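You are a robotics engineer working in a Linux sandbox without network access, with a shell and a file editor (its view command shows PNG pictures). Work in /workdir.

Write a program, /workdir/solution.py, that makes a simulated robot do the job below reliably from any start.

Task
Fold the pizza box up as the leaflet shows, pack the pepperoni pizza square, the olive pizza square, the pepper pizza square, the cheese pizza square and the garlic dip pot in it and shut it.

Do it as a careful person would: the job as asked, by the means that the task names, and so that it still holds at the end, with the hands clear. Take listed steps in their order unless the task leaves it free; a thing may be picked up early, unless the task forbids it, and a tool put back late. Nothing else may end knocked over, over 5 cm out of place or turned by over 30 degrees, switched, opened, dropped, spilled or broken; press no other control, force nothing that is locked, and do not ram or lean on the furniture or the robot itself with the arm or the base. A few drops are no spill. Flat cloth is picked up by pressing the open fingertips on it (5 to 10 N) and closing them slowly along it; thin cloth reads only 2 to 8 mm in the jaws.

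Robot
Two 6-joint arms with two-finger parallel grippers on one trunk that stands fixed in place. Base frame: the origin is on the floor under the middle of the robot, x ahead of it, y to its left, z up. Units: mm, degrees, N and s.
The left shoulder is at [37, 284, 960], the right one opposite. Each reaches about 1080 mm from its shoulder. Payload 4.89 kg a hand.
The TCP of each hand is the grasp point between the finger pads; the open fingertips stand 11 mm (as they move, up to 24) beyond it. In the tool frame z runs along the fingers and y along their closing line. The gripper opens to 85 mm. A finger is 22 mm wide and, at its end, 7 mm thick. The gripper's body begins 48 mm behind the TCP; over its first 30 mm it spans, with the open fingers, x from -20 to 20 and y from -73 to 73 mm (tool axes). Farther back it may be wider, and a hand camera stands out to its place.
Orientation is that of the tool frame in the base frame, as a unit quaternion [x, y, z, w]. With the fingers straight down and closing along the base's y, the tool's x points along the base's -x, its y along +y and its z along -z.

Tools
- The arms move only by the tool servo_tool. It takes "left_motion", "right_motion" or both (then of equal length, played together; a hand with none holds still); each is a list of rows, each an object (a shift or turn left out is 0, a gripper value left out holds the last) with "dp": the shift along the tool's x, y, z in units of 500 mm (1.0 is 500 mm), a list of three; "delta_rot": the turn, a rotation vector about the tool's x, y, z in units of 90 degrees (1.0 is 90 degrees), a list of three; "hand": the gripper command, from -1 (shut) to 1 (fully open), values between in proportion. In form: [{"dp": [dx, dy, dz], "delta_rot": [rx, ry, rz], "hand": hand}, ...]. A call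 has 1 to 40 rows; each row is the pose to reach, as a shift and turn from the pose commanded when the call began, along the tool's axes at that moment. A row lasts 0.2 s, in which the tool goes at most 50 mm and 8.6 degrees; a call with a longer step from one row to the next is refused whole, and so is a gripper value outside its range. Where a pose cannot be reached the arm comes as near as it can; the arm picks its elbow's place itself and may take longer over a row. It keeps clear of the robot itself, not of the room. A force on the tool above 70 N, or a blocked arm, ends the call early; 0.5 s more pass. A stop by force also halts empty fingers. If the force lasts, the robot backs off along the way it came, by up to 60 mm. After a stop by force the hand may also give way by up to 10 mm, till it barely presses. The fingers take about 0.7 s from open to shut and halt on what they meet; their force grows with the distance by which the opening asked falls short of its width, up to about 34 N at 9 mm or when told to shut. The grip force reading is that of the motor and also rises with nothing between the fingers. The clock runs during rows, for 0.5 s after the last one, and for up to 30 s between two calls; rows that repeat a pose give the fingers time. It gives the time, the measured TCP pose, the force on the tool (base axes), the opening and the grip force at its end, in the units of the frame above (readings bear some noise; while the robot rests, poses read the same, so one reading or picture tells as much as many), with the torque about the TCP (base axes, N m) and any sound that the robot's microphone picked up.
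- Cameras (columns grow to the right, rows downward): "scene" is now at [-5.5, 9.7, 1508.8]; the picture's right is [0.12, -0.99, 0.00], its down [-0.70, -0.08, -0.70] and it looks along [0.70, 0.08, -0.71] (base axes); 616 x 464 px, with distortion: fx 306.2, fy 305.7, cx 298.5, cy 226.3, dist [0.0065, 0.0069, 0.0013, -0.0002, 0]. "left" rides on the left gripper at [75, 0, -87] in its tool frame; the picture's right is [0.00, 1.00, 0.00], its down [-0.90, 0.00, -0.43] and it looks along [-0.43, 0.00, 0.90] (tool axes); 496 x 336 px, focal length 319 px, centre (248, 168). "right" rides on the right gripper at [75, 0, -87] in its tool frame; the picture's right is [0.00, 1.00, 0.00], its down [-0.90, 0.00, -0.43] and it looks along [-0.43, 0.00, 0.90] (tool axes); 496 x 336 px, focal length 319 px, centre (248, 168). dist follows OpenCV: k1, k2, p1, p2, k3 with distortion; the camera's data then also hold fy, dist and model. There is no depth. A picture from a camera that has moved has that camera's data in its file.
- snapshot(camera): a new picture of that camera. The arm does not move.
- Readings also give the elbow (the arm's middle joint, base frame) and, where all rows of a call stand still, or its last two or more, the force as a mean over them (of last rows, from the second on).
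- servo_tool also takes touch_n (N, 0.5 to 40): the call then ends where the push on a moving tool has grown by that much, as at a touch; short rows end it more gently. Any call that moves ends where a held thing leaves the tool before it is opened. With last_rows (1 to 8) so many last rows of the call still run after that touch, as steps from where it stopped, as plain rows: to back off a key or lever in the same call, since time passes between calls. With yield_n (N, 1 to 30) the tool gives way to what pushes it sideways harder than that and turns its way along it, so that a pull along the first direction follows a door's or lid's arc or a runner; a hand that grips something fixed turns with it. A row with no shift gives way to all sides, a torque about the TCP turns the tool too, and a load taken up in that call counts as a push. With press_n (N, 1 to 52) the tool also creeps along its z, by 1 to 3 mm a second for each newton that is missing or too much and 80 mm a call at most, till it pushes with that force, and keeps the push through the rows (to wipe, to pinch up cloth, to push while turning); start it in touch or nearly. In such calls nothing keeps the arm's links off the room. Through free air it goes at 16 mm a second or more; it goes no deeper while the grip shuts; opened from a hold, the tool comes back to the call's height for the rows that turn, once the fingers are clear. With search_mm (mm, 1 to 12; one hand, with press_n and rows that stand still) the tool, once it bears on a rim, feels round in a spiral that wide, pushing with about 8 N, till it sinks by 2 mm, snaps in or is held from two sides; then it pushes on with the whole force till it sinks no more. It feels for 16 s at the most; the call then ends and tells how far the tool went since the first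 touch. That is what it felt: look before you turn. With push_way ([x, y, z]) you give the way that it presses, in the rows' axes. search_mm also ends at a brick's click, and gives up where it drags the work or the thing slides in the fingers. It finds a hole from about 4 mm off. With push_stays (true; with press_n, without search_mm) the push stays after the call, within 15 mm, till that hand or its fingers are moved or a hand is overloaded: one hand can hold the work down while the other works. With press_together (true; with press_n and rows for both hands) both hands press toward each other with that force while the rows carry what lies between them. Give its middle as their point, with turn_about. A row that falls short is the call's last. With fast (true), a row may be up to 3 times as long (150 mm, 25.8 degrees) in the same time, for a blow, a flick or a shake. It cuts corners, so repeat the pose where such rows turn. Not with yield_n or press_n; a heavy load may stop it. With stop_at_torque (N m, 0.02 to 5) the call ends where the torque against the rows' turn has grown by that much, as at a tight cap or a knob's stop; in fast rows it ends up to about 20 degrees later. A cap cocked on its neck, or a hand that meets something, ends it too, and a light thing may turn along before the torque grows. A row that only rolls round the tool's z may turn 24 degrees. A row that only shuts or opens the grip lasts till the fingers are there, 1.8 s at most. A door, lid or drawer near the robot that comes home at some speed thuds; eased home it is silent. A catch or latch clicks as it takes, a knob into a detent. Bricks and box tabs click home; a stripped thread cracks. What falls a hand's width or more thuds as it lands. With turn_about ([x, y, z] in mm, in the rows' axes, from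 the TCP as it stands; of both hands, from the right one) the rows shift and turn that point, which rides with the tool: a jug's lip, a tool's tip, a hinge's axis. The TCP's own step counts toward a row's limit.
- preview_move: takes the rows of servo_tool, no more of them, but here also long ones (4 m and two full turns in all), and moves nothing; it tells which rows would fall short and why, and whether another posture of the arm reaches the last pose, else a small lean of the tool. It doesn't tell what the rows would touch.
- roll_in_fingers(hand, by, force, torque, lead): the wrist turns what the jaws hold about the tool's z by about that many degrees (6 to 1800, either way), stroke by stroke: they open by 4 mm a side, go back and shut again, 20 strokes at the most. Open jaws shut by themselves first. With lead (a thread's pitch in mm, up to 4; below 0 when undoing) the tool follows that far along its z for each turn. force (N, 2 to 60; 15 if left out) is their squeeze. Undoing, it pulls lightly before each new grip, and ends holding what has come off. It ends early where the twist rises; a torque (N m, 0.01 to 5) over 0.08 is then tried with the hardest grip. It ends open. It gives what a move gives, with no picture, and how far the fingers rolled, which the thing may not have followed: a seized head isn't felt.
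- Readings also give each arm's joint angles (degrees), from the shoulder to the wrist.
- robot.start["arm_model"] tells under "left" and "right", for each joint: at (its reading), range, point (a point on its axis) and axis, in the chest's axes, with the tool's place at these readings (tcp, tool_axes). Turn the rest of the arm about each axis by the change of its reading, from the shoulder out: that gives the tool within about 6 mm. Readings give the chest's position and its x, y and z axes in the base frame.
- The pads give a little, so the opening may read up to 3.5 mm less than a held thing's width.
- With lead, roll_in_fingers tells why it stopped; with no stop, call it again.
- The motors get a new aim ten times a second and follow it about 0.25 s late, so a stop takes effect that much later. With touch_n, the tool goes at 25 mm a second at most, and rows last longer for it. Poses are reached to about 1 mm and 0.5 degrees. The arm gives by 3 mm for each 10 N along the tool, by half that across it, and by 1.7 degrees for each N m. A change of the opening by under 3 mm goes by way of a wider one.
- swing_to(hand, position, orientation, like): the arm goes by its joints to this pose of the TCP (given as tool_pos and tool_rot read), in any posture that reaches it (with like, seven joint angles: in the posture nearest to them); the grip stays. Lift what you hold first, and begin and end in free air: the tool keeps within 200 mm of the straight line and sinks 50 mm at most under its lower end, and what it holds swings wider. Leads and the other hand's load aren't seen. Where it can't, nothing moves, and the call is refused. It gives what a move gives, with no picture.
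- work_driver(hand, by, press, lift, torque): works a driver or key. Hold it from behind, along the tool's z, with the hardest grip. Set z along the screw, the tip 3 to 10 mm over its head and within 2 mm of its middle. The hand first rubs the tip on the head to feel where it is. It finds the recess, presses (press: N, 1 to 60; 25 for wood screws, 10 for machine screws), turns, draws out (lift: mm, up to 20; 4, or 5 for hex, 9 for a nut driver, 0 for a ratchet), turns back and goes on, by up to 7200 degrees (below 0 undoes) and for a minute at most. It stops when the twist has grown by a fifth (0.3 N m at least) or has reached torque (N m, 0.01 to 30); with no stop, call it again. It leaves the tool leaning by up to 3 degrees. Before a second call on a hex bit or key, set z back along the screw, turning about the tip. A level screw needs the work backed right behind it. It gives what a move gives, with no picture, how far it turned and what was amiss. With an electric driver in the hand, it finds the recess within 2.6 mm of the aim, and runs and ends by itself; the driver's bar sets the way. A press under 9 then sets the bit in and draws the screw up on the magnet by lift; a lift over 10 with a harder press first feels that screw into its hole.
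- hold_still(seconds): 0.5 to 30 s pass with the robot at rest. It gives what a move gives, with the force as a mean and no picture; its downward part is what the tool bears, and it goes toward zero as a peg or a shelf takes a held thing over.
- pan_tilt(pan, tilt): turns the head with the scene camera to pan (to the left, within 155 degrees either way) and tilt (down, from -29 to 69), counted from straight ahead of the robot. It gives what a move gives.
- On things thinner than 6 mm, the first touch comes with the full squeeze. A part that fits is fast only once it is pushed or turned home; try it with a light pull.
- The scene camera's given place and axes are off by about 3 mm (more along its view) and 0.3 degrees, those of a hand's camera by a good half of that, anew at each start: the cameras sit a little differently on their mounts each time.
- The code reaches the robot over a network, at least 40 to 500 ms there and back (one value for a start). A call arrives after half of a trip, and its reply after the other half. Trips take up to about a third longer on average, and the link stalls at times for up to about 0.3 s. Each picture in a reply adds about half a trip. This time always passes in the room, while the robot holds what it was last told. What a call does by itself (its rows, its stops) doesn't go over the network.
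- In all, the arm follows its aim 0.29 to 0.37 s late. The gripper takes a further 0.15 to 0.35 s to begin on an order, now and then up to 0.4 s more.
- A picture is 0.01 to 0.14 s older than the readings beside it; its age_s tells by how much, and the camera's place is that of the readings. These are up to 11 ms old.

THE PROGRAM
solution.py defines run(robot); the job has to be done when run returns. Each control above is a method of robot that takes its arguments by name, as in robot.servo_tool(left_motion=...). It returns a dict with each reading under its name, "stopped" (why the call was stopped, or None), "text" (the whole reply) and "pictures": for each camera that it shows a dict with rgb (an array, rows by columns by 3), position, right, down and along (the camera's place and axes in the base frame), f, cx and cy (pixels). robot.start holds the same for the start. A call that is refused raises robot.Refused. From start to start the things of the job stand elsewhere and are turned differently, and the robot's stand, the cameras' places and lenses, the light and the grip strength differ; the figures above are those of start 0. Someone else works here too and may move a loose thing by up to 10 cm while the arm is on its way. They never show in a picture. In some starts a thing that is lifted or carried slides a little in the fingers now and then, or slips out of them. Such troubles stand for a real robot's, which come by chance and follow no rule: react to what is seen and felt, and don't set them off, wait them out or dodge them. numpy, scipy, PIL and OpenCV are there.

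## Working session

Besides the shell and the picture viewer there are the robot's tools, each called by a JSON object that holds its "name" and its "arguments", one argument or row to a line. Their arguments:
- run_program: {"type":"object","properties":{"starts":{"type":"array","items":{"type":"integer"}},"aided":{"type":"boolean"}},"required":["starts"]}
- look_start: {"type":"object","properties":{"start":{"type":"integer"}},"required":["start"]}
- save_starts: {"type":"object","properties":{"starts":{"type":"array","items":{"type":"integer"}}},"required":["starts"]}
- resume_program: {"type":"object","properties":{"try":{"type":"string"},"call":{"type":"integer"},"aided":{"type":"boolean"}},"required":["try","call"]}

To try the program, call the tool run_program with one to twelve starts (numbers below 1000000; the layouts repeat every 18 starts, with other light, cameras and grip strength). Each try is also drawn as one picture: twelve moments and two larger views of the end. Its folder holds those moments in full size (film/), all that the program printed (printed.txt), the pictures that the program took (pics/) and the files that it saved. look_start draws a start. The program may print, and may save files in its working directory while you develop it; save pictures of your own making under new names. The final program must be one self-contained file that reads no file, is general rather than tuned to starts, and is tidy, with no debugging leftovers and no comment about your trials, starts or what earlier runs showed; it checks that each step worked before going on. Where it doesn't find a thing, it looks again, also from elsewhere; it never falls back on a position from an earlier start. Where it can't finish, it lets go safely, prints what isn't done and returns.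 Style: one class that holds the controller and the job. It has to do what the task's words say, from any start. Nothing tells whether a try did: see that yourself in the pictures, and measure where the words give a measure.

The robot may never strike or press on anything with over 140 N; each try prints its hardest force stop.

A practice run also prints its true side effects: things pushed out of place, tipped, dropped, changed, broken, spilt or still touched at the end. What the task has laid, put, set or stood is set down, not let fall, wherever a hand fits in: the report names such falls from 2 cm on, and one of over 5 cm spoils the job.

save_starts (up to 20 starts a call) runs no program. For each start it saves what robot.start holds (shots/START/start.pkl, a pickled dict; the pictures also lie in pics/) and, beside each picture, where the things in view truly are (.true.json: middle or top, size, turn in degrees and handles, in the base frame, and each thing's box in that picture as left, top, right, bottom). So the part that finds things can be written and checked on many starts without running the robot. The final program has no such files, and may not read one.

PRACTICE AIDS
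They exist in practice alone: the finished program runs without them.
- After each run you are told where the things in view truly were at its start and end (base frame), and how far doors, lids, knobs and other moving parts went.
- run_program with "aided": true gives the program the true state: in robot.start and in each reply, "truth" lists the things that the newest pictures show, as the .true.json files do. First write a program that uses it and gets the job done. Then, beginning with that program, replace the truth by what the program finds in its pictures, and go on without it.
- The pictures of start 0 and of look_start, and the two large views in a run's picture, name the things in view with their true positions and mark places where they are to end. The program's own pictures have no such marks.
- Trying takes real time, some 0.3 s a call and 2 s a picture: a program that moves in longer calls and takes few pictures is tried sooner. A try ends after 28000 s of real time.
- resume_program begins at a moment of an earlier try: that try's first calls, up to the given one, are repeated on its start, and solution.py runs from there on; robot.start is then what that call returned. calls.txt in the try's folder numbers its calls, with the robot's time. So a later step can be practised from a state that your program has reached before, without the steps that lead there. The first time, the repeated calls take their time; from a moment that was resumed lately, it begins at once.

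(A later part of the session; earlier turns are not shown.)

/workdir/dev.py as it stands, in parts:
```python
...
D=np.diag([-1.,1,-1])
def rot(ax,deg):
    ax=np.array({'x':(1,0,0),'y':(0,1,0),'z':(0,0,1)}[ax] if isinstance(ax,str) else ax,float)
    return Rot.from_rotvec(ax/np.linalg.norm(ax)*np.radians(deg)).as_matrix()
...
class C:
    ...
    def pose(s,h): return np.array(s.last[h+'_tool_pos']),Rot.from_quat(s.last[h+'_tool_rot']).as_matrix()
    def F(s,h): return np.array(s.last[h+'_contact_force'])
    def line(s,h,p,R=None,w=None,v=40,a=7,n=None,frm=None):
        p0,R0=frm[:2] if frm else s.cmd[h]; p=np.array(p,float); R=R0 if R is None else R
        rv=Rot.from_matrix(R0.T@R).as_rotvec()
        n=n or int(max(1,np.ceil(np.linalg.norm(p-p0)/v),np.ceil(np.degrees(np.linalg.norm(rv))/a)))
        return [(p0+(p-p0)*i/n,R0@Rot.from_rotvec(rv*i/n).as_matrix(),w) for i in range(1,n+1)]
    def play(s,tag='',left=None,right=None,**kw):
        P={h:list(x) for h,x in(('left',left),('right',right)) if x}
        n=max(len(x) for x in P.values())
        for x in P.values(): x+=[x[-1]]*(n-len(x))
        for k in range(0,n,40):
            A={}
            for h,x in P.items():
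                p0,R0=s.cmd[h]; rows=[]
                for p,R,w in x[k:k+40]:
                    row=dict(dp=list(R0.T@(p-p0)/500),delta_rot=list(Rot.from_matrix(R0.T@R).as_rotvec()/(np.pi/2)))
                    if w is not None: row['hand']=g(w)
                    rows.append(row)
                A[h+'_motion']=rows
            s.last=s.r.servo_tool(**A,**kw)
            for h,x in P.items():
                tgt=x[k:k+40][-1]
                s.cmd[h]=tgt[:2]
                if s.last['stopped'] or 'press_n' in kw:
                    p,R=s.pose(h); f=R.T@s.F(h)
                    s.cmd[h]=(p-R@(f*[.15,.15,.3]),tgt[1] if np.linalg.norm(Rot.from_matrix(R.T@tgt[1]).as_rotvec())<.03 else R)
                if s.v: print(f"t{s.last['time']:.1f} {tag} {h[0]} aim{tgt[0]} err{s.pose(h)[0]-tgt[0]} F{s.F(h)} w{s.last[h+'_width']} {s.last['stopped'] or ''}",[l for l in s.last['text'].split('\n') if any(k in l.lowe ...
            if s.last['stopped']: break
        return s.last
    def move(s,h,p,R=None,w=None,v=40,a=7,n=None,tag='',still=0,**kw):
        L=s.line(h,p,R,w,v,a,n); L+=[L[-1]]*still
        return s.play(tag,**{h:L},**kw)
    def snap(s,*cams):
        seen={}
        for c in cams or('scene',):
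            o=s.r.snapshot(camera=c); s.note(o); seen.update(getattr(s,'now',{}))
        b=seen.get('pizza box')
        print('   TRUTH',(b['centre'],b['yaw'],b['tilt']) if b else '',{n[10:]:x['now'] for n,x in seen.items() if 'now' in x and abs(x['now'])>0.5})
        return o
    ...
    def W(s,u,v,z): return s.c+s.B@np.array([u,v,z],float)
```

View /workdir/runs/004_start0/film.png

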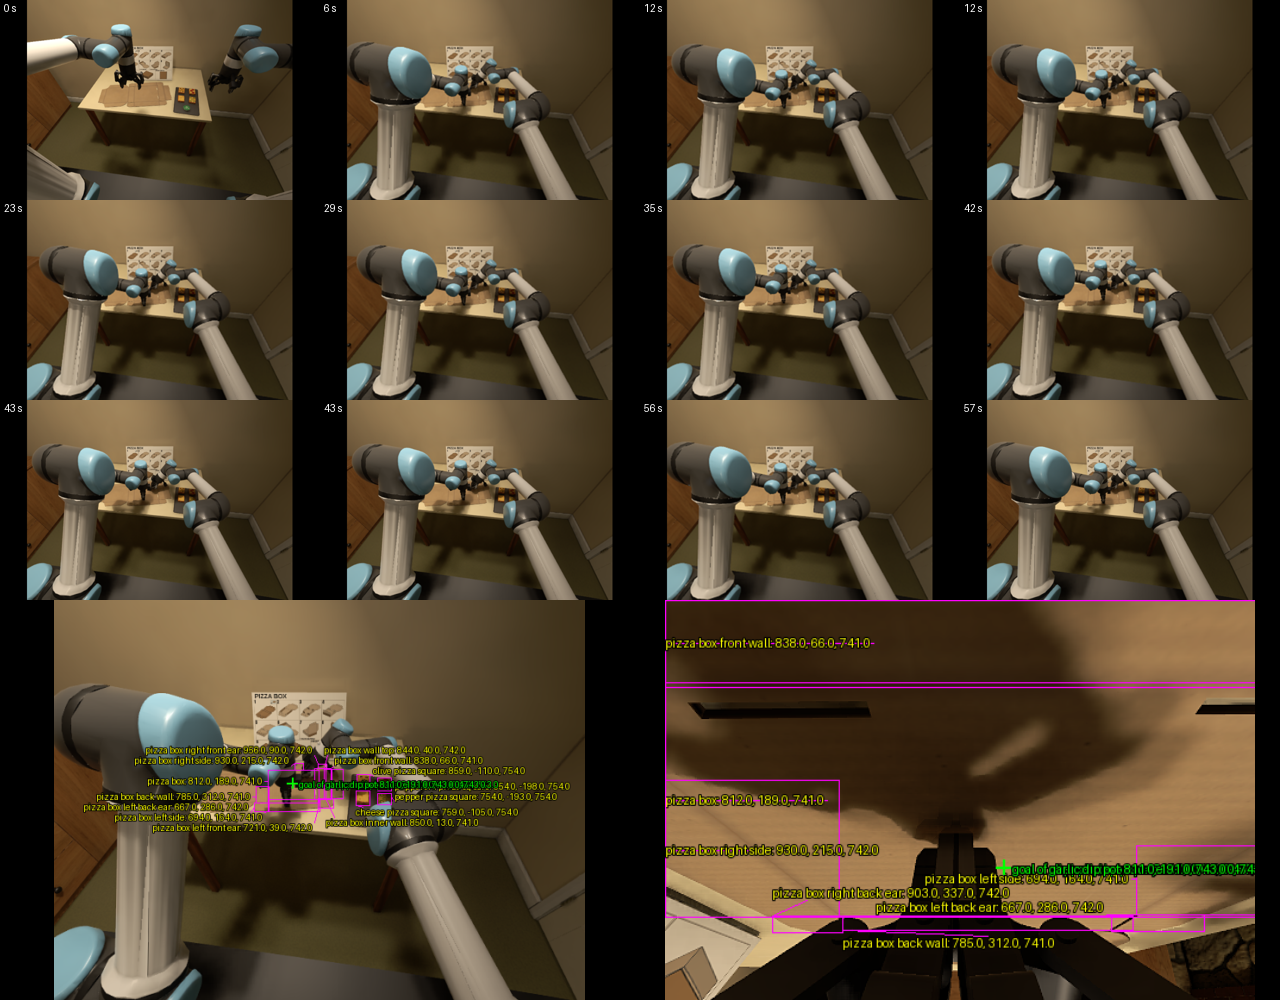

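```bash
cd /workdir && python3 - <<'EOF'
s=open('dev.py').read()
i=s.index("                if s.v: print"); j=s.index("            if s.last['stopped']: break")
s=s[:i]+'''                if s.v:
                    o='left' if h=='right' else 'right'; B=getattr(s,'B',np.eye(3)); cc=getattr(s,'c',np.zeros(3))
                    st=s.last['stopped'] or ''
                    print(f"{s.last['time']:.0f} {tag} {h[0]} at{B.T@(s.pose(h)[0]-cc)} e{B.T@(s.pose(h)[0]-tgt[0])} F{B.T@s.F(h)} w{s.last[h+'_width']:.0f}"+(f" oF{B.T@s.F(o)}" if len(P)==1 else ''),'TOUCH' if 'as was asked' in st else st,*[l for l in s.last['text'].split('\\n') if any(k in l.lower() for k in('sound','hear','click','short','thud'))])
'''+s[j:]
open('dev.py','w').write(s)
EOF
cat > solution.py <<'EOF'
import sys; sys.path.insert(0,'/workdir')
from dev import *
def run(robot):
    c=C(robot); c.c=np.array([799,186,740.]); B=c.B=rot('z',11.6); W=c.W
    Rr=c.cmd['right'][1]
    o=c.move('right',c.cmd['right'][0],still=10,press_n=25,push_stays=True,push_way=list(Rr.T@[0,0,-1]))
    print(o['text'].split('\n')[-1])
    z0=23.5
    c.move('left',W(-157,20,z0),still=2)
    c.move('left',W(-140,20,z0),touch_n=3,v=2)
    u=(B.T@(c.pose('left')[0]-c.c))[0]; print('edge',u)
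    for d in (1,2,3):
        c.move('left',W(u+d,20,z0),still=2)
    c.snap('left')
    L=48
    for a in (10,20,30,45):
        r=np.radians(a)
        c.move('left',W(u+3+L*(1-np.cos(r)),20,z0+L*np.sin(r)),still=2,v=4,tag=a)
    c.snap('left')
EOF
```

```text
(no output)
```

{"name": "resume_program", "arguments": {
  "try": "004_start0",
  "call": 6,
  "aided": true
}}

```text
start 0: the program ran to its end; ended at 36 s after 12 calls; force stops 0; side effects: pizza box is still touched; picture: runs/005_start0/film.png
truly, at the start (base frame, mm): pizza box middle [799.0, 186.0, 741.0], turned 12.0 degrees; pepperoni pizza square middle [854.0, -198.0, 754.0], turned 90.0 degrees; pizza box inside top [798.0, 187.0, 743.0], turned 12.0 degrees; olive pizza square middle [859.0, -110.0, 754.0], turned 85.0 degrees; pepper pizza square middle [754.0, -193.0, 754.0], turned 83.0 degrees; cheese pizza square middle [759.0, -105.0, 754.0], turned 89.0 degrees; garlic dip pot middle [660.0, -144.0, 754.0], turned 87.0 degrees; pizza box left back ear middle [656.0, 284.0, 741.0], turned to 0.0 degrees (shut 90.0, open 0.0); pizza box left side middle [680.0, 161.0, 741.0], turned to 0.0 degrees (shut 90.0, open 0.0); pizza box left lid wing middle [640.0, 408.0, 741.0], turned to 0.0 degrees (shut 90.0, open 0.0); pizza box left front ear middle [706.0, 37.0, 741.0], turned to -0.0 degrees (shut 90.0, open 0.0); baking tray middle [760.0, -149.0, 744.0], turned 87.0 degrees; pizza box back wall middle [774.0, 309.0, 741.0], turned to -0.0 degrees (shut 90.0, open 0.0); pizza box lid middle [749.0, 427.0, 741.0], turned to 0.0 degrees (shut 90.0, open 0.0)
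truly, at the end (base frame, mm): pizza box middle [799.0, 186.0, 741.0], turned 12.0 degrees; pepperoni pizza square middle [854.0, -198.0, 754.0], turned 90.0 degrees; pizza box inside top [799.0, 188.0, 743.0], turned 12.0 degrees; olive pizza square middle [859.0, -110.0, 754.0], turned 85.0 degrees; pepper pizza square middle [754.0, -193.0, 754.0], turned 83.0 degrees; cheese pizza square middle [759.0, -105.0, 754.0], turned 89.0 degrees; pizza box left side middle [681.0, 162.0, 742.0], turned to 0.9 degrees (shut 90.0, open 0.0); pizza box front wall middle [825.0, 63.0, 741.0], turned to 0.0 degrees (shut 90.0, open 0.0); pizza box right side middle [918.0, 210.0, 741.0], turned to 0.0 degrees (shut 90.0, open 0.0); pizza box left back ear middle [656.0, 284.0, 742.0], turned to 0.0 degrees (shut 90.0, open 0.0); pizza box wall top middle [830.0, 36.0, 742.0], turned to -0.0 degrees (shut 90.0, open 0.0); pizza box right front ear middle [943.0, 85.0, 742.0], turned to 0.0 degrees (shut 90.0, open 0.0); pizza box inner wall middle [836.0, 9.0, 742.0], turned to -0.0 degrees (shut 90.0, open 0.0); pizza box left front ear middle [707.0, 37.0, 742.0], turned to 0.0 degrees (shut 90.0, open 0.0); pizza box back wall middle [774.0, 309.0, 741.0], turned to 0.0 degrees (shut 90.0, open 0.0); pizza box right back ear middle [892.0, 333.0, 741.0], turned to 0.0 degrees (shut 90.0, open 0.0)
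truly, parts that move: pizza box left back ear turns from 90 (shut) to 0 (open) degrees: 0 at the start, 0 to 0 on the way, 0 at the end; pizza box left side turns from 90 (shut) to 0 (open) degrees: 0 at the start, 0 to 0.9 on the way, 0.9 at the end; pizza box left lid wing turns from 90 (shut) to 0 (open) degrees: 0 at the start, 0 to 0 on the way, 0 at the end; pizza box left front ear turns from 90 (shut) to 0 (open) degrees: -0 at the start, -0 to -0 on the way, 0 at the end; pizza box back wall turns from 90 (shut) to 0 (open) degrees: -0 at the start, -0 to -0 on the way, 0 at the end; pizza box lid turns from 90 (shut) to 0 (open) degrees: 0 at the start, 0 to 0 on the way, 0 at the end; pizza box front wall turns from 90 (shut) to 0 (open) degrees: -0 at the start, -0 to -0 on the way, 0 at the end; pizza box right side turns from 90 (shut) to 0 (open) degrees: 0 at the start, 0 to 0 on the way, 0 at the end
18  r at[ 30.9 -40.3  28.5] e[-0.1 -0.2 -0.3] F[-8.9 -1.1 24.8] w0 oF[-0.2 -0.6  0.1] 
head pan, tilt: [6.9, 45.2]
20  l at[-157.3   19.7   24.7] e[-0.3 -0.3  1.2] F[ 0.1  1.  -0.1] w0 oF[-7.8 -0.2 25.9] 
22  l at[-151.8   20.4   24. ] e[-11.8   0.4   0.5] F[ 0.3 -0.6  2.1] w0 oF[-7.3 -1.7 26.1] TOUCH
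edge -151.7904163108124
24  l at[-150.7   20.1   24. ] e[0.1 0.1 0.5] F[-0.8 -0.3  1.1] w0 oF[-7.9 -1.  24.9] 
25  l at[-150.4   20.2   24. ] e[-0.6  0.2  0.5] F[-0.6 -0.1  2.4] w0 oF[-7.2 -1.2 24.9] 
27  l at[-149.8   20.1   23.8] e[-1.   0.1  0.3] F[-1.8 -0.3 -0.7] w0 oF[-7.  -0.9 25.4] 
   TRUTH ([799.0, 186.0, 741.0], 12.0, 0) {}
29 10 l at[-148.4   20.    32.1] e[-0.4 -0.   0.3] F[ 0.5  0.8 -0.1] w0 oF[-6.6  0.1 25.1] 
31 20 l at[-145.8   20.7   40.3] e[0.1 0.7 0.4] F[-0.3 -0.4  0.9] w0 oF[-6.4 -0.9 24.7] 
33 30 l at[-142.4   20.3   47.5] e[-0.1  0.3  0. ] F[-0.1  0.2 -0.4] w0 oF[-6.5 -0.3 25.3] 
35 45 l at[-135.3   20.1   57.1] e[-0.6  0.1 -0.3] F[0.6 0.3 0.4] w0 oF[-6.6 -0.5 25.1] 
   TRUTH ([799.0, 186.0, 741.0], 12.0, 0) {'left side': 0.9}
```

```bash
cd /workdir && cat > solution.py <<'EOF'
import sys; sys.path.insert(0,'/workdir')
from dev import *
def run(robot):
    c=C(robot); c.c=np.array([799,186,740.]); B=c.B=rot('z',11.6); W=c.W
    Rr=c.cmd['right'][1]
    o=c.move('right',c.cmd['right'][0],still=8,press_n=30,push_stays=True,push_way=list(Rr.T@[0,0,-1]))
    def trial(R,w,p0,n):
        c.play(left=c.line('left',c.cmd['left'][0]+[0,0,20],n=1)+c.line('left',W(*p0)+[0,0,15],R,w,frm=(c.cmd['left'][0]+[0,0,20],c.cmd['left'][1]))+[(W(*p0)+[0,0,15],R,w)]*3+[(W(*p0)+[0,0,5],R,w)])
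        c.move('left',W(*p0)-[0,0,10],touch_n=2,v=2)
        p=c.pose('left')[0]-[0,0,.5]
        c.move('left',p,still=8,press_n=n,push_way=list(R.T@B[:,0]),push_stays=True)
        p=c.cmd['left'][0]; L=48
        for aa in ((2,4,6,8),(11,14,17,20),(25,30,35,40,45)):
            rows=[(p+B@[L*(1-np.cos(r)),0,L*np.sin(r)],R,None) for r in np.radians(aa)]
            c.play(aa[-1],left=rows+rows[-1:]*2)
        o=c.snap('left')
        return c.T.get('pizza box left side',{}).get('now',0)>15
    if trial(B@D@rot('z',90),0,(-156,20,24),8): return
    if trial(B@rot('y',-6)@D@rot('z',90),85,(-107,20,18),8): return
EOF
```

```text
(no output)
```

{"name": "resume_program", "arguments": {
  "try": "004_start0",
  "call": 6,
  "aided": true
}}

```text
start 0: the program ran to its end; ended at 47 s after 15 calls; force stops 0; side effects: pizza box is still touched; picture: runs/006_start0/film.png
truly, at the start (base frame, mm): pizza box middle [799.0, 186.0, 741.0], turned 12.0 degrees; pepperoni pizza square middle [854.0, -198.0, 754.0], turned 90.0 degrees; pizza box inside top [798.0, 187.0, 743.0], turned 12.0 degrees; olive pizza square middle [859.0, -110.0, 754.0], turned 85.0 degrees; pepper pizza square middle [754.0, -193.0, 754.0], turned 83.0 degrees; cheese pizza square middle [759.0, -105.0, 754.0], turned 89.0 degrees; garlic dip pot middle [660.0, -144.0, 754.0], turned 87.0 degrees; pizza box left back ear middle [656.0, 284.0, 741.0], turned to 0.0 degrees (shut 90.0, open 0.0); pizza box left side middle [680.0, 161.0, 741.0], turned to 0.0 degrees (shut 90.0, open 0.0); pizza box left lid wing middle [640.0, 408.0, 741.0], turned to 0.0 degrees (shut 90.0, open 0.0); pizza box left front ear middle [706.0, 37.0, 741.0], turned to -0.0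 degrees (shut 90.0, open 0.0); baking tray middle [760.0, -149.0, 744.0], turned 87.0 degrees; pizza box back wall middle [774.0, 309.0, 741.0], turned to -0.0 degrees (shut 90.0, open 0.0); pizza box lid middle [749.0, 427.0, 741.0], turned to 0.0 degrees (shut 90.0, open 0.0)
truly, at the end (base frame, mm): pizza box middle [802.0, 187.0, 741.0], turned 11.0 degrees; pepperoni pizza square middle [854.0, -198.0, 754.0], turned 90.0 degrees; pizza box inside top [801.0, 188.0, 743.0], turned 11.0 degrees; olive pizza square middle [859.0, -110.0, 754.0], turned 85.0 degrees; pepper pizza square middle [754.0, -193.0, 754.0], turned 83.0 degrees; cheese pizza square middle [759.0, -105.0, 754.0], turned 89.0 degrees; pizza box left side middle [683.0, 163.0, 741.0], turned to 0.0 degrees (shut 90.0, open 0.0); pizza box front wall middle [826.0, 63.0, 741.0], turned to 0.0 degrees (shut 90.0, open 0.0); pizza box right side middle [920.0, 210.0, 741.0], turned to 0.0 degrees (shut 90.0, open 0.0); pizza box left back ear middle [659.0, 286.0, 742.0], turned to 0.0 degrees (shut 90.0, open 0.0); pizza box wall top middle [831.0, 36.0, 742.0], turned to -0.0 degrees (shut 90.0, open 0.0); pizza box right front ear middle [944.0, 85.0, 742.0], turned to 0.0 degrees (shut 90.0, open 0.0); pizza box back wall middle [777.0, 310.0, 741.0], turned to 0.0 degrees (shut 90.0, open 0.0); pizza box inner wall middle [836.0, 10.0, 742.0], turned to -0.0 degrees (shut 90.0, open 0.0); pizza box left front ear middle [708.0, 38.0, 742.0], turned to 0.0 degrees (shut 90.0, open 0.0); pizza box right back ear middle [896.0, 333.0, 742.0], turned to 0.0 degrees (shut 90.0, open 0.0)
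truly, parts that move: pizza box left back ear turns from 90 (shut) to 0 (open) degrees: 0 at the start, 0 to 0 on the way, 0 at the end; pizza box left side turns from 90 (shut) to 0 (open) degrees: 0 at the start, 0 to 5.6 on the way, 0 at the end; pizza box left lid wing turns from 90 (shut) to 0 (open) degrees: 0 at the start, 0 to 0 on the way, 0 at the end; pizza box left front ear turns from 90 (shut) to 0 (open) degrees: -0 at the start, -0 to -0 on the way, 0 at the end; pizza box back wall turns from 90 (shut) to 0 (open) degrees: -0 at the start, -0 to -0 on the way, 0 at the end; pizza box lid turns from 90 (shut) to 0 (open) degrees: 0 at the start, 0 to 0 on the way, 0 at the end; pizza box front wall turns from 90 (shut) to 0 (open) degrees: 0 at the start, 0 to 0 on the way, 0 at the end; pizza box right side turns from 90 (shut) to 0 (open) degrees: 0 at the start, 0 to 0 on the way, 0 at the end
17  r at[ 30.9 -40.4  28.4] e[-0.2 -0.3 -0.4] F[-10.3  -1.3  28.2] w0 oF[-0.2 -0.6  0.1] 
20  l at[-155.6   19.4   29.2] e[ 0.4 -0.6  0.2] F[ 0.1  1.  -0.1] w0 oF[-8.9 -1.1 29.1] 
22  l at[-155.4   20.2   24.1] e[ 0.6  0.2 10.1] F[-0.8 -0.6  1. ] w0 oF[-8.7 -1.3 28.6] TOUCH
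25  l at[-149.2   19.9   23.9] e[ 6.2 -0.2  0.3] F[-6.5  1.   2.7] w0 oF[-6.7 -0.6 29. ] 
27 8 l at[-147.9   20.4   28.1] e[-0.1  0.6 -1.7] F[-5.   0.8 -2.1] w0 oF[-4.8 -0.4 28.9] 
29 20 l at[-143.5   20.4   39.3] e[ 1.8  0.6 -0.2] F[-0.7  0.1  0. ] w0 oF[-4.7  0.  29.8] 
32 45 l at[-131.9   19.7   57.6] e[ 2.3 -0.   0.6] F[ 0.3 -0.1  0.2] w0 oF[-4.7 -0.3 29.9] 
   TRUTH ([801.0, 186.0, 741.0], 11.0, 0) {}
35  l at[-105.2   21.1   24.4] e[1.8 1.1 1.4] F[ 0.1 -0.4  0.2] w85 oF[-5.4 -0.6 29.4] 
37  l at[-105.    20.8   15.6] e[2.  0.8 7.6] F[-1.2  0.1  1.4] w85 oF[-4.3 -0.4 29.4] TOUCH
40  l at[-100.1   20.6   15.3] e[ 4.9 -0.2  0.2] F[-6.9  1.7  0.5] w85 oF[-2.7  0.1 28.7] 
42 8 l at[-99.8  20.7  20.1] e[-1.2  0.3 -1.6] F[-6.3 -0.  -1.7] w85 oF[-2.4  0.4 29.8] 
44 20 l at[-95.   20.7  32. ] e[1.2 0.3 0.5] F[ 0.1  0.1 -0.1] w85 oF[-3.2  0.3 29.1] 
46 45 l at[-83.3  21.3  49. ] e[1.7 0.9 0. ] F[ 0.1 -0.1  0.2] w85 oF[-2.2  0.1 29.8] 
   TRUTH ([802.0, 187.0, 741.0], 11.0, 0) {}
```

```bash
cd /workdir && cat > solution.py <<'EOF'
import sys; sys.path.insert(0,'/workdir')
from dev import *
def run(robot):
    c=C(robot); c.c=np.array([799,186,740.]); B=c.B=rot('z',11.6); W=c.W
    Rr=c.cmd['right'][1]
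    o=c.move('right',c.cmd['right'][0],still=6,press_n=40,push_stays=True,push_way=list(Rr.T@[0,0,-1]))
    R=B@D@rot('z',90)
    c.move('left',W(-156,20,23))
    p=c.cmd['left'][0]
    c.move('left',p,still=8,press_n=15,push_way=list(R.T@B[:,0]),push_stays=True)
    p=c.cmd['left'][0]; L=47
    rows=[(p+B@[L*(1-np.cos(r)),0,L*np.sin(r)],R,None) for r in np.radians([4,8,13,19,25,30])]
    c.play(30,left=rows+rows[-1:]*2)
    c.snap('left')
    for u,z in ((-135,55),(-125,58),(-113,58),(-103,58)):
        c.move('left',W(u,20,z),v=5,still=2)
        if u in(-125,-103): c.snap('left')
    c.move('left',W(-140,20,58),v=10)
    c.snap('left')
    c.move('left',W(-90,20,58),v=10,still=2)
    c.snap('left')
    c.move('left',W(-140,20,58),v=10)
    c.snap('left')
EOF
```

```text
(no output)
```

{"name": "resume_program", "arguments": {
  "try": "004_start0",
  "call": 6,
  "aided": true
}}

```text
start 0: the program ran to its end; ended at 41 s after 17 calls; force stops 1, the hardest at 70 N; side effects: pizza box is still touched; picture: runs/007_start0/film.png
truly, at the start (base frame, mm): pizza box middle [799.0, 186.0, 741.0], turned 12.0 degrees; pepperoni pizza square middle [854.0, -198.0, 754.0], turned 90.0 degrees; pizza box inside top [798.0, 187.0, 743.0], turned 12.0 degrees; olive pizza square middle [859.0, -110.0, 754.0], turned 85.0 degrees; pepper pizza square middle [754.0, -193.0, 754.0], turned 83.0 degrees; cheese pizza square middle [759.0, -105.0, 754.0], turned 89.0 degrees; garlic dip pot middle [660.0, -144.0, 754.0], turned 87.0 degrees; pizza box left back ear middle [656.0, 284.0, 741.0], turned to 0.0 degrees (shut 90.0, open 0.0); pizza box left side middle [680.0, 161.0, 741.0], turned to 0.0 degrees (shut 90.0, open 0.0);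 pizza box left lid wing middle [640.0, 408.0, 741.0], turned to 0.0 degrees (shut 90.0, open 0.0); pizza box left front ear middle [706.0, 37.0, 741.0], turned to -0.0 degrees (shut 90.0, open 0.0); baking tray middle [760.0, -149.0, 744.0], turned 87.0 degrees; pizza box back wall middle [774.0, 309.0, 741.0], turned to -0.0 degrees (shut 90.0, open 0.0); pizza box lid middle [749.0, 427.0, 741.0], turned to 0.0 degrees (shut 90.0, open 0.0)
truly, at the end (base frame, mm): pizza box middle [802.0, 186.0, 741.0], turned 11.0 degrees; pepperoni pizza square middle [854.0, -198.0, 754.0], turned 90.0 degrees; pizza box inside top [802.0, 188.0, 743.0], turned 11.0 degrees; olive pizza square middle [859.0, -110.0, 754.0], turned 85.0 degrees; pepper pizza square middle [754.0, -193.0, 754.0], turned 83.0 degrees; cheese pizza square middle [759.0, -105.0, 754.0], turned 89.0 degrees; pizza box left side middle [684.0, 162.0, 742.0], turned to 0.1 degrees (shut 90.0, open 0.0); pizza box front wall middle [827.0, 62.0, 742.0], turned to 0.0 degrees (shut 90.0, open 0.0); pizza box right side middle [921.0, 209.0, 742.0], turned to 0.1 degrees (shut 90.0, open 0.0); pizza box wall top middle [832.0, 36.0, 742.0], turned to -0.0 degrees (shut 90.0, open 0.0); pizza box left back ear middle [660.0, 285.0, 742.0], turned to 0.1 degrees (shut 90.0, open 0.0); pizza box right front ear middle [945.0, 84.0, 742.0], turned to 0.2 degrees (shut 90.0, open 0.0); pizza box inner wall middle [837.0, 9.0, 742.0], turned to -0.0 degrees (shut 90.0, open 0.0); pizza box left front ear middle [709.0, 37.0, 742.0], turned to 0.1 degrees (shut 90.0, open 0.0); pizza box back wall middle [778.0, 309.0, 742.0], turned to 0.1 degrees (shut 90.0, open 0.0); pizza box right back ear middle [896.0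, 332.0, 742.0], turned to 0.3 degrees (shut 90.0, open 0.0)
truly, parts that move: pizza box left back ear turns from 90 (shut) to 0 (open) degrees: 0 at the start, 0 to 0.1 on the way, 0.1 at the end; pizza box left side turns from 90 (shut) to 0 (open) degrees: 0 at the start, 0 to 0.1 on the way, 0.1 at the end; pizza box left lid wing turns from 90 (shut) to 0 (open) degrees: 0 at the start, 0 to 0 on the way, 0 at the end; pizza box left front ear turns from 90 (shut) to 0 (open) degrees: -0 at the start, -0 to 0.1 on the way, 0.1 at the end; pizza box back wall turns from 90 (shut) to 0 (open) degrees: -0 at the start, -0 to 0.2 on the way, 0.1 at the end; pizza box lid turns from 90 (shut) to 0 (open) degrees: 0 at the start, 0 to 0 on the way, 0 at the end; pizza box front wall turns from 90 (shut) to 0 (open) degrees: 0 at the start, 0 to 0 on the way, 0 at the end; pizza box right side turns from 90 (shut) to 0 (open) degrees: 0 at the start, 0 to 0.1 on the way, 0.1 at the end
17  r at[ 30.9 -40.5  28.3] e[-0.2 -0.4 -0.5] F[-14.6  -2.1  39.8] w0 oF[-0.2 -0.6  0.1] 
19  l at[-156.3   19.6   23.9] e[-0.3 -0.4  0.9] F[-0.1  0.9  0.2] w0 oF[-13.   -1.8  40.7] 
21  l at[-146.9   19.8   24.1] e[ 9.1 -0.2  1.1] F[ 1.4 -0.7  3.2] w0 oF[ 1.4 -0.4  2.8] stopped in row 5 (right hand): the force on the tool passed its limit at 70 N (the readings are from after the stop); the commanded pose is now the measured one
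24 30 l at[-141.8   20.4   47.1] e[-1.   0.5  0.5] F[-0.4 -0.   0. ] w0 oF[ 1.2 -1.1  4.2] 
   TRUTH ([802.0, 186.0, 741.0], 11.0, 0) {}
27  l at[-136.1   19.8   55.3] e[-1.1 -0.2  0.3] F[0.6 0.5 0.2] w0 oF[ 0.8 -0.9  3.7] 
29  l at[-126.4   20.8   58.5] e[-1.4  0.8  0.5] F[ 0.4 -0.3  0.2] w0 oF[ 1.  -1.7  3.3] 
   TRUTH ([802.0, 186.0, 741.0], 11.0, 0) {}
31  l at[-114.2   20.7   58.4] e[-1.2  0.7  0.4] F[-0.3  1.  -0.5] w0 oF[ 0.4 -1.3  4.4] 
33  l at[-104.    19.9   58.5] e[-1.  -0.1  0.5] F[ 0.1 -0.4  0.2] w0 oF[ 0.3 -0.8  3.5] 
   TRUTH ([802.0, 186.0, 741.0], 11.0, 0) {}
35  l at[-140.1   20.6   59.3] e[-0.1  0.6  1.3] F[ 1.   0.7 -0.4] w0 oF[ 0.9 -0.8  3.7] 
   TRUTH ([802.0, 186.0, 741.0], 11.0, 0) {}
38  l at[-91.7  21.3  58.4] e[-1.7  1.3  0.4] F[ 0.2 -1.1  0.3] w0 oF[ 0.4 -0.4  4.3] 
   TRUTH ([802.0, 186.0, 741.0], 11.0, 0) {}
41  l at[-142.2   20.2   58.5] e[-2.2  0.2  0.5] F[ 0.4 -0.1 -1. ] w0 oF[ 2.  -0.9  3.7] 
   TRUTH ([802.0, 186.0, 741.0], 11.0, 0) {}
```

```bash
cd /workdir && cat > solution.py <<'EOF'
import sys; sys.path.insert(0,'/workdir')
from dev import *
def run(robot):
    c=C(robot); c.c=np.array([799,186,740.]); B=c.B=rot('z',11.6); W=c.W
    Rr=c.cmd['right'][1]
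    o=c.move('right',c.cmd['right'][0]-B[:,0]*1.5,n=3,still=5,press_n=25,push_stays=True,push_way=list(Rr.T@[0,0,-1]))
    R=B@D@rot('z',90)
    c.move('left',W(-154,-20,23))
    p=c.cmd['left'][0]
    c.move('left',p,still=8,press_n=12,push_way=list(R.T@B[:,0]),push_stays=True)
    p=c.cmd['left'][0]; L=47
    for aa in((3,6,9),(12,15,19),(23,27,31)):
        rows=[(p+B@[L*(1-np.cos(r))+.08*np.degrees(r),0,L*np.sin(r)],R,None) for r in np.radians(aa)]
        c.play(30,left=rows)
    c.snap('left')
    if c.T['pizza box left side']['now']<10: return
    for u,z in ((-135,55),(-125,58),(-113,58),(-103,58)):
        c.move('left',W(u,-20,z),v=5,still=2)
        if u in(-125,-103): c.snap('left')
    c.move('left',W(-140,-20,58),v=10)
    c.snap('left')
    c.move('left',W(-90,-20,58),v=10,still=2)
    c.snap('left')
    c.move('left',W(-140,-20,58),v=10)
    c.snap('left')
EOF
```

```text
(no output)
```

{"name": "resume_program", "arguments": {
  "try": "004_start0",
  "call": 6,
  "aided": true
}}

```text
start 0: the program ran to its end; ended at 44 s after 19 calls; force stops 0; side effects: pizza box is still touched; picture: runs/008_start0/film.png
truly, at the start (base frame, mm): pizza box middle [799.0, 186.0, 741.0], turned 12.0 degrees; pepperoni pizza square middle [854.0, -198.0, 754.0], turned 90.0 degrees; pizza box inside top [798.0, 187.0, 743.0], turned 12.0 degrees; olive pizza square middle [859.0, -110.0, 754.0], turned 85.0 degrees; pepper pizza square middle [754.0, -193.0, 754.0], turned 83.0 degrees; cheese pizza square middle [759.0, -105.0, 754.0], turned 89.0 degrees; garlic dip pot middle [660.0, -144.0, 754.0], turned 87.0 degrees; pizza box left back ear middle [656.0, 284.0, 741.0], turned to 0.0 degrees (shut 90.0, open 0.0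); pizza box left side middle [680.0, 161.0, 741.0], turned to 0.0 degrees (shut 90.0, open 0.0); pizza box left lid wing middle [640.0, 408.0, 741.0], turned to 0.0 degrees (shut 90.0, open 0.0); pizza box left front ear middle [706.0, 37.0, 741.0], turned to -0.0 degrees (shut 90.0, open 0.0); baking tray middle [760.0, -149.0, 744.0], turned 87.0 degrees; pizza box back wall middle [774.0, 309.0, 741.0], turned to -0.0 degrees (shut 90.0, open 0.0); pizza box lid middle [749.0, 427.0, 741.0], turned to 0.0 degrees (shut 90.0, open 0.0)
truly, at the end (base frame, mm): pizza box middle [802.0, 186.0, 741.0], turned 11.0 degrees; pepperoni pizza square middle [854.0, -198.0, 754.0], turned 90.0 degrees; pizza box inside top [802.0, 188.0, 743.0], turned 11.0 degrees; olive pizza square middle [859.0, -110.0, 754.0], turned 85.0 degrees; pepper pizza square middle [754.0, -193.0, 754.0], turned 83.0 degrees; cheese pizza square middle [759.0, -105.0, 754.0], turned 89.0 degrees; pizza box left side middle [684.0, 162.0, 746.0], turned to 10.1 degrees (shut 90.0, open 0.0); pizza box front wall middle [827.0, 63.0, 742.0], turned to 0.1 degrees (shut 90.0, open 0.0); pizza box right side middle [920.0, 210.0, 742.0], turned to 0.1 degrees (shut 90.0, open 0.0); pizza box wall top middle [832.0, 36.0, 742.0], turned to -0.0 degrees (shut 90.0, open 0.0); pizza box left front ear middle [710.0, 37.0, 746.0], turned to 0.0 degrees (shut 90.0, open 0.0); pizza box right front ear middle [945.0, 85.0, 742.0], turned to 0.0 degrees (shut 90.0, open 0.0); pizza box inner wall middle [838.0, 10.0, 742.0], turned to -0.0 degrees (shut 90.0, open 0.0); pizza box left back ear middle [660.0, 285.0, 746.0], turned to 0.0 degrees (shut 90.0, open 0.0); pizza box back wall middle [777.0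, 309.0, 741.0], turned to 0.0 degrees (shut 90.0, open 0.0); pizza box right back ear middle [895.0, 333.0, 742.0], turned to 0.0 degrees (shut 90.0, open 0.0)
truly, parts that move: pizza box left back ear turns from 90 (shut) to 0 (open) degrees: 0 at the start, 0 to 0 on the way, 0 at the end; pizza box left side turns from 90 (shut) to 0 (open) degrees: 0 at the start, 0 to 30 on the way, 10.1 at the end; pizza box left lid wing turns from 90 (shut) to 0 (open) degrees: 0 at the start, 0 to 0 on the way, 0 at the end; pizza box left front ear turns from 90 (shut) to 0 (open) degrees: -0 at the start, -0 to -0 on the way, 0 at the end; pizza box back wall turns from 90 (shut) to 0 (open) degrees: -0 at the start, -0 to 0.1 on the way, 0 at the end; pizza box lid turns from 90 (shut) to 0 (open) degrees: 0 at the start, 0 to 0 on the way, 0 at the end; pizza box front wall turns from 90 (shut) to 0 (open) degrees: 0 at the start, 0 to 0.1 on the way, 0.1 at the end; pizza box right side turns from 90 (shut) to 0 (open) degrees: 0 at the start, 0 to 0.1 on the way, 0.1 at the end
17  r at[ 30.7 -40.3  28.2] e[ 1.2 -0.1 -0.6] F[-4.3 -0.6 25.3] w0 oF[ 0.2 -0.1 -0.5] 
18  l at[-154.4  -20.9   24.1] e[-0.4 -0.9  1.1] F[-0.6 -1.   0.2] w0 oF[-4.8  0.4 26.6] 
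21  l at[-146.9  -20.6   24. ] e[ 7.1 -0.6  1. ] F[-11.3   0.9   1.2] w0 oF[ 0.6 -1.  24.1] 
23 30 l at[-146.1  -21.    29.2] e[-2.1 -0.2 -1.8] F[-12.5   1.4  -2.2] w0 oF[ 3.6 -1.  23.5] 
24 30 l at[-144.   -20.5   36.2] e[-2.8  0.2 -2.8] F[-12.6   0.4  -1.7] w0 oF[ 4.6 -0.4 24.1] 
26 30 l at[-138.9  -20.7   47.5] e[-2.8  0.  -0.4] F[-14.1   1.6   1.4] w0 oF[ 5.6  0.9 24.5] 
   TRUTH ([802.0, 186.0, 741.0], 11.0, 0) {'left side': 30.0}
28  l at[-133.4  -20.3   56.3] e[ 1.6 -0.3  1.3] F[ 0.   0.1 -0.1] w0 oF[ 5.3  1.1 25.7] 
30  l at[-123.   -20.    58.3] e[2.  0.  0.3] F[ 0.3  0.  -0.3] w0 oF[ 6.   0.8 24.9] 
   TRUTH ([802.0, 186.0, 741.0], 11.0, 0) {'left side': 10.1}
33  l at[-110.7  -19.2   59. ] e[2.3 0.8 1. ] F[-0.  -0.6  0.5] w0 oF[ 5.1  0.3 25.1] 
35  l at[-100.4  -20.    58.7] e[ 2.6 -0.   0.7] F[-0.1 -0.3 -0.2] w0 oF[ 4.   0.9 26. ] 
   TRUTH ([802.0, 186.0, 741.0], 11.0, 0) {'left side': 10.1}
37  l at[-138.   -19.9   58. ] e[2.  0.1 0. ] F[-0.9  0.3  0.5] w0 oF[ 4.4  0.9 25.8] 
   TRUTH ([802.0, 186.0, 741.0], 11.0, 0) {'left side': 10.1}
40  l at[-88.3 -19.8  58.6] e[1.7 0.2 0.6] F[0.4 0.2 0.1] w0 oF[ 5.   0.9 26.8] 
   TRUTH ([802.0, 186.0, 741.0], 11.0, 0) {'left side': 10.1}
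43  l at[-136.9  -19.8   58. ] e[3.1 0.2 0. ] F[0.3 0.3 0.1] w0 oF[ 4.2  0.5 26. ] 
   TRUTH ([802.0, 186.0, 741.0], 11.0, 0) {'left side': 10.1}
```

```bash
cd /workdir && cat runs/008_start0/calls.txt | head -16; cat > solution.py <<'EOF'
import sys; sys.path.insert(0,'/workdir')
from dev import *
def run(robot):
    c=C(robot); c.c=np.array([802,186.5,740.]); B=c.B=rot('z',11.2); W=c.W
    Rr=c.cmd['right'][1]
    o=c.move('right',c.cmd['right'][0]-B[:,0]*1.5,n=3,still=5,press_n=25,push_stays=True,push_way=list(Rr.T@[0,0,-1]))
    c.c=np.array([799,186,740.]);B=c.B=rot('z',11.6)
    R=B@D@rot('z',90)
    c.move('left',W(-154,-20,23))
    p=c.cmd['left'][0]
    c.move('left',p,still=8,press_n=12,push_way=list(R.T@B[:,0]),push_stays=True)
    p=c.cmd['left'][0]; L=47
    rows=[(p+B@[L*(1-np.cos(r))+.08*np.degrees(r),0,L*np.sin(r)],R,None) for r in np.radians((3,6,9,12,15,19,23,27,31,35,39))]
    c.play(39,left=rows)
    p=c.cmd['left'][0]
    c.move('left',p+B@[5,0,2],v=3)
    c.move('left',p+B@[10,0,2],v=3)
    c.move('left',p+B@[20,0,2],v=3)
    c.snap('left')
    z=(p+B@[20,0,2]-c.c)[2]
    for u in (-102,-92):
        c.move('left',W(u,-20,z),v=8,still=2)
        c.snap('left')
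        c.move('left',W(-135,-20,z),v=15)
        c.snap('left')
    c.move('left',W(-92,-20,z),v=8,still=2)
    print(robot.hold_still(seconds=8)['left_contact_force'])
    c.move('left',W(-135,-20,z),v=15)
    c.snap('left')
    c.move('left',W(-80,-20,z),v=8,still=2)
    c.snap('left')
    c.move('left',W(-135,-20,z),v=15)
    c.snap('left')
    robot.hold_still(seconds=5)
    c.snap('left')
EOF
```

```text
1 4.1 s servo_tool
2 6.3 s servo_tool
3 8.9 s servo_tool
4 10.6 s servo_tool
5 12.5 s servo_tool
6 14.5 s servo_tool
7 17.1 s servo_tool
8 18.4 s servo_tool
9 21.2 s servo_tool
10 22.8 s servo_tool
11 24.4 s servo_tool
12 26.2 s servo_tool
13 26.6 s snapshot
14 28.5 s servo_tool
15 30.5 s servo_tool
16 31.0 s snapshot
```

{"name": "resume_program", "arguments": {
  "try": "004_start0",
  "call": 6,
  "aided": true
}}

```text
start 0: the program ran to its end; ended at 65 s after 26 calls; force stops 0; side effects: pizza box is still touched; pizza box left side is still touched; picture: runs/009_start0/film.png
truly, at the start (base frame, mm): pizza box middle [799.0, 186.0, 741.0], turned 12.0 degrees; pepperoni pizza square middle [854.0, -198.0, 754.0], turned 90.0 degrees; pizza box inside top [798.0, 187.0, 743.0], turned 12.0 degrees; olive pizza square middle [859.0, -110.0, 754.0], turned 85.0 degrees; pepper pizza square middle [754.0, -193.0, 754.0], turned 83.0 degrees; cheese pizza square middle [759.0, -105.0, 754.0], turned 89.0 degrees; garlic dip pot middle [660.0, -144.0, 754.0], turned 87.0 degrees; pizza box left back ear middle [656.0, 284.0, 741.0], turned to 0.0 degrees (shut 90.0, open 0.0); pizza box left side middle [680.0, 161.0, 741.0], turned to 0.0 degrees (shut 90.0, open 0.0); pizza box left lid wing middle [640.0, 408.0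, 741.0], turned to 0.0 degrees (shut 90.0, open 0.0); pizza box left front ear middle [706.0, 37.0, 741.0], turned to -0.0 degrees (shut 90.0, open 0.0); baking tray middle [760.0, -149.0, 744.0], turned 87.0 degrees; pizza box back wall middle [774.0, 309.0, 741.0], turned to -0.0 degrees (shut 90.0, open 0.0); pizza box lid middle [749.0, 427.0, 741.0], turned to 0.0 degrees (shut 90.0, open 0.0)
truly, at the end (base frame, mm): pizza box middle [802.0, 186.0, 741.0], turned 11.0 degrees; pepperoni pizza square middle [854.0, -198.0, 754.0], turned 90.0 degrees; pizza box inside top [802.0, 187.0, 743.0], turned 11.0 degrees; olive pizza square middle [859.0, -110.0, 754.0], turned 85.0 degrees; pepper pizza square middle [754.0, -193.0, 754.0], turned 83.0 degrees; cheese pizza square middle [759.0, -105.0, 754.0], turned 89.0 degrees; pizza box left side middle [693.0, 164.0, 761.0], turned to 53.3 degrees (shut 90.0, open 0.0); pizza box front wall middle [827.0, 63.0, 742.0], turned to 0.1 degrees (shut 90.0, open 0.0); pizza box right side middle [920.0, 210.0, 742.0], turned to 0.1 degrees (shut 90.0, open 0.0); pizza box left front ear middle [719.0, 39.0, 761.0], turned to 0.0 degrees (shut 90.0, open 0.0); pizza box wall top middle [833.0, 36.0, 742.0], turned to -0.0 degrees (shut 90.0, open 0.0); pizza box right front ear middle [946.0, 85.0, 742.0], turned to 0.0 degrees (shut 90.0, open 0.0); pizza box inner wall middle [838.0, 9.0, 742.0], turned to -0.0 degrees (shut 90.0, open 0.0); pizza box left back ear middle [669.0, 286.0, 761.0], turned to 0.0 degrees (shut 90.0, open 0.0); pizza box back wall middle [777.0, 309.0, 741.0], turned to 0.1 degrees (shut 90.0, open 0.0); pizza box right back ear middle [895.0, 332.0, 742.0], turned to 0.1 degrees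 (shut 90.0, open 0.0)
truly, parts that move: pizza box left back ear turns from 90 (shut) to 0 (open) degrees: 0 at the start, 0 to 0 on the way, 0 at the end; pizza box left side turns from 90 (shut) to 0 (open) degrees: 0 at the start, 0 to 124.6 on the way, 53.3 at the end; pizza box left lid wing turns from 90 (shut) to 0 (open) degrees: 0 at the start, 0 to 0 on the way, 0 at the end; pizza box left front ear turns from 90 (shut) to 0 (open) degrees: -0 at the start, -0 to -0 on the way, 0 at the end; pizza box back wall turns from 90 (shut) to 0 (open) degrees: -0 at the start, -0 to 0.1 on the way, 0.1 at the end; pizza box lid turns from 90 (shut) to 0 (open) degrees: 0 at the start, 0 to 0 on the way, 0 at the end; pizza box front wall turns from 90 (shut) to 0 (open) degrees: 0 at the start, 0 to 0.1 on the way, 0.1 at the end; pizza box right side turns from 90 (shut) to 0 (open) degrees: 0 at the start, 0 to 0.1 on the way, 0.1 at the end
17  r at[ 28.  -40.   28.2] e[ 1.2 -0.1 -0.6] F[-4.3 -0.7 25.3] w0 oF[ 0.2 -0.1 -0.5] 
18  l at[-154.4  -20.9   24.1] e[-0.4 -0.9  1.1] F[-0.6 -1.   0.2] w0 oF[-4.8  0.4 26.6] 
21  l at[-146.9  -20.6   24. ] e[ 7.1 -0.6  1. ] F[-11.3   0.9   1.2] w0 oF[ 0.6 -1.  24.1] 
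24 39 l at[-134.8  -20.9   53.6] e[-3.1 -0.2  0.4] F[-13.9   0.5   2.7] w0 oF[ 7.1  0.3 24.4] 
26  l at[-129.7  -20.7   58.3] e[-3.1 -0.   3.1] F[-15.4   3.1   9.9] w0 oF[ 7.3  1.4 23.8] 
27  l at[-125.2  -20.9   61.6] e[-3.5 -0.2  6.4] F[-18.3   3.   15. ] w0 oF[ 6.7  0.3 24.5] 
29  l at[-112.6  -21.    67.9] e[-1.  -0.3 12.7] F[-15.2   3.5  28.8] w0 oF[ 8.2  1.6 23.6] 
   TRUTH ([802.0, 186.0, 741.0], 11.0, 0) {'left side': 71.8}
31  l at[-98.4 -21.3  67.3] e[ 3.6 -1.3 12.1] F[-4.7  2.  23.5] w0 oF[ 7.2  1.9 23.6] 
   TRUTH ([802.0, 186.0, 741.0], 11.0, 0) {'left side': 92.0}
33  l at[-132.4  -19.3   56. ] e[2.6 0.7 0.8] F[0.4 0.4 1.3] w0 oF[ 5.5  0.7 25.6] 
   TRUTH ([802.0, 186.0, 741.0], 11.0, 0) {'left side': 47.6}
36  l at[-87.9 -19.7  66.1] e[ 4.1  0.3 10.9] F[-0.3  0.8 18.9] w0 oF[ 7.2  1.7 24.9] 
   TRUTH ([802.0, 186.0, 741.0], 11.0, 0) {'left side': 105.2}
39  l at[-132.7  -19.4   56. ] e[2.3 0.6 0.8] F[0.2 0.3 1.1] w0 oF[ 4.9  0.1 26.1] 
   TRUTH ([802.0, 186.0, 741.0], 11.0, 0) {'left side': 47.7}
42  l at[-88.  -19.8  66.2] e[ 4.   0.2 11. ] F[-0.   0.9 21.1] w0 oF[ 7.   1.3 24.4] 
[1.1, 0.9, 19.7]
52  l at[-133.   -19.8   56.5] e[2.  0.2 1.3] F[-3.5  0.1  4.6] w0 oF[ 4.9  0.1 26. ] 
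   TRUTH ([802.0, 186.0, 741.0], 11.0, 0) {'left side': 48.7}
55  l at[-76.3 -20.4  59.5] e[ 3.7 -0.4  4.3] F[ 1.2 -0.6  9.2] w0 oF[ 4.6  0.3 25.9] 
   TRUTH ([802.0, 186.0, 741.0], 11.0, 0) {'left side': 124.6}
58  l at[-132.2  -20.1   57.8] e[ 2.8 -0.1  2.6] F[-4.5  0.8  5.5] w0 oF[ 3.9  1.5 25.3] 
   TRUTH ([802.0, 186.0, 741.0], 11.0, 0) {'left side': 53.3}
   TRUTH ([802.0, 186.0, 741.0], 11.0, 0) {'left side': 53.3}
```

```bash
cd /workdir && cat > solution.py <<'EOF'
import sys; sys.path.insert(0,'/workdir')
from dev import *
def run(robot):
    c=C(robot); c.c=np.array([802,186.5,740.]); B=c.B=rot('z',11.2); W=c.W
    p,R=c.pose('left'); c.cmd['left']=(p+B@[3,0,-.4],R)
    c.move('left',p+B@[6,0,6],n=2)
    c.snap('left')
    c.move('left',W(-160,-20,62),n=2)
    c.move('left',W(-160,-20,30),n=2)
    c.snap('left')
    def arc(aa):
        return [(W(-96.5-48*np.cos(r)-1.5*np.sin(r)-6.5+1,-20,24+1.5+48*np.sin(r)-18),R,None) for r in np.radians(aa)]
    c.play(60,left=arc((28,34,40,46,53,60,60,60)))
    c.play(88,left=arc((67,74,81,88,88,88)))
    c.snap('left')
    z=54
    c.move('left',W(-140,-20,z),v=15)
    c.snap('left')
    c.move('left',W(-93,-20,z),v=8,still=2)
    c.snap('left')
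    c.move('left',W(-135,-20,z),v=15)
    c.snap('left')
    c.move('left',W(-93,-20,z),v=15,still=2)
    print(robot.hold_still(seconds=6)['left_contact_force'])
    c.move('left',W(-135,-20,z),v=15)
    c.snap('left')
    c.move('left',W(-80,-20,z-3),v=8,still=2)
    c.snap('left')
    c.move('left',W(-135,-20,z),v=15)
    c.snap('left')
    robot.hold_still(seconds=4)
    c.snap('left')
EOF
```

```text
(no output)
```

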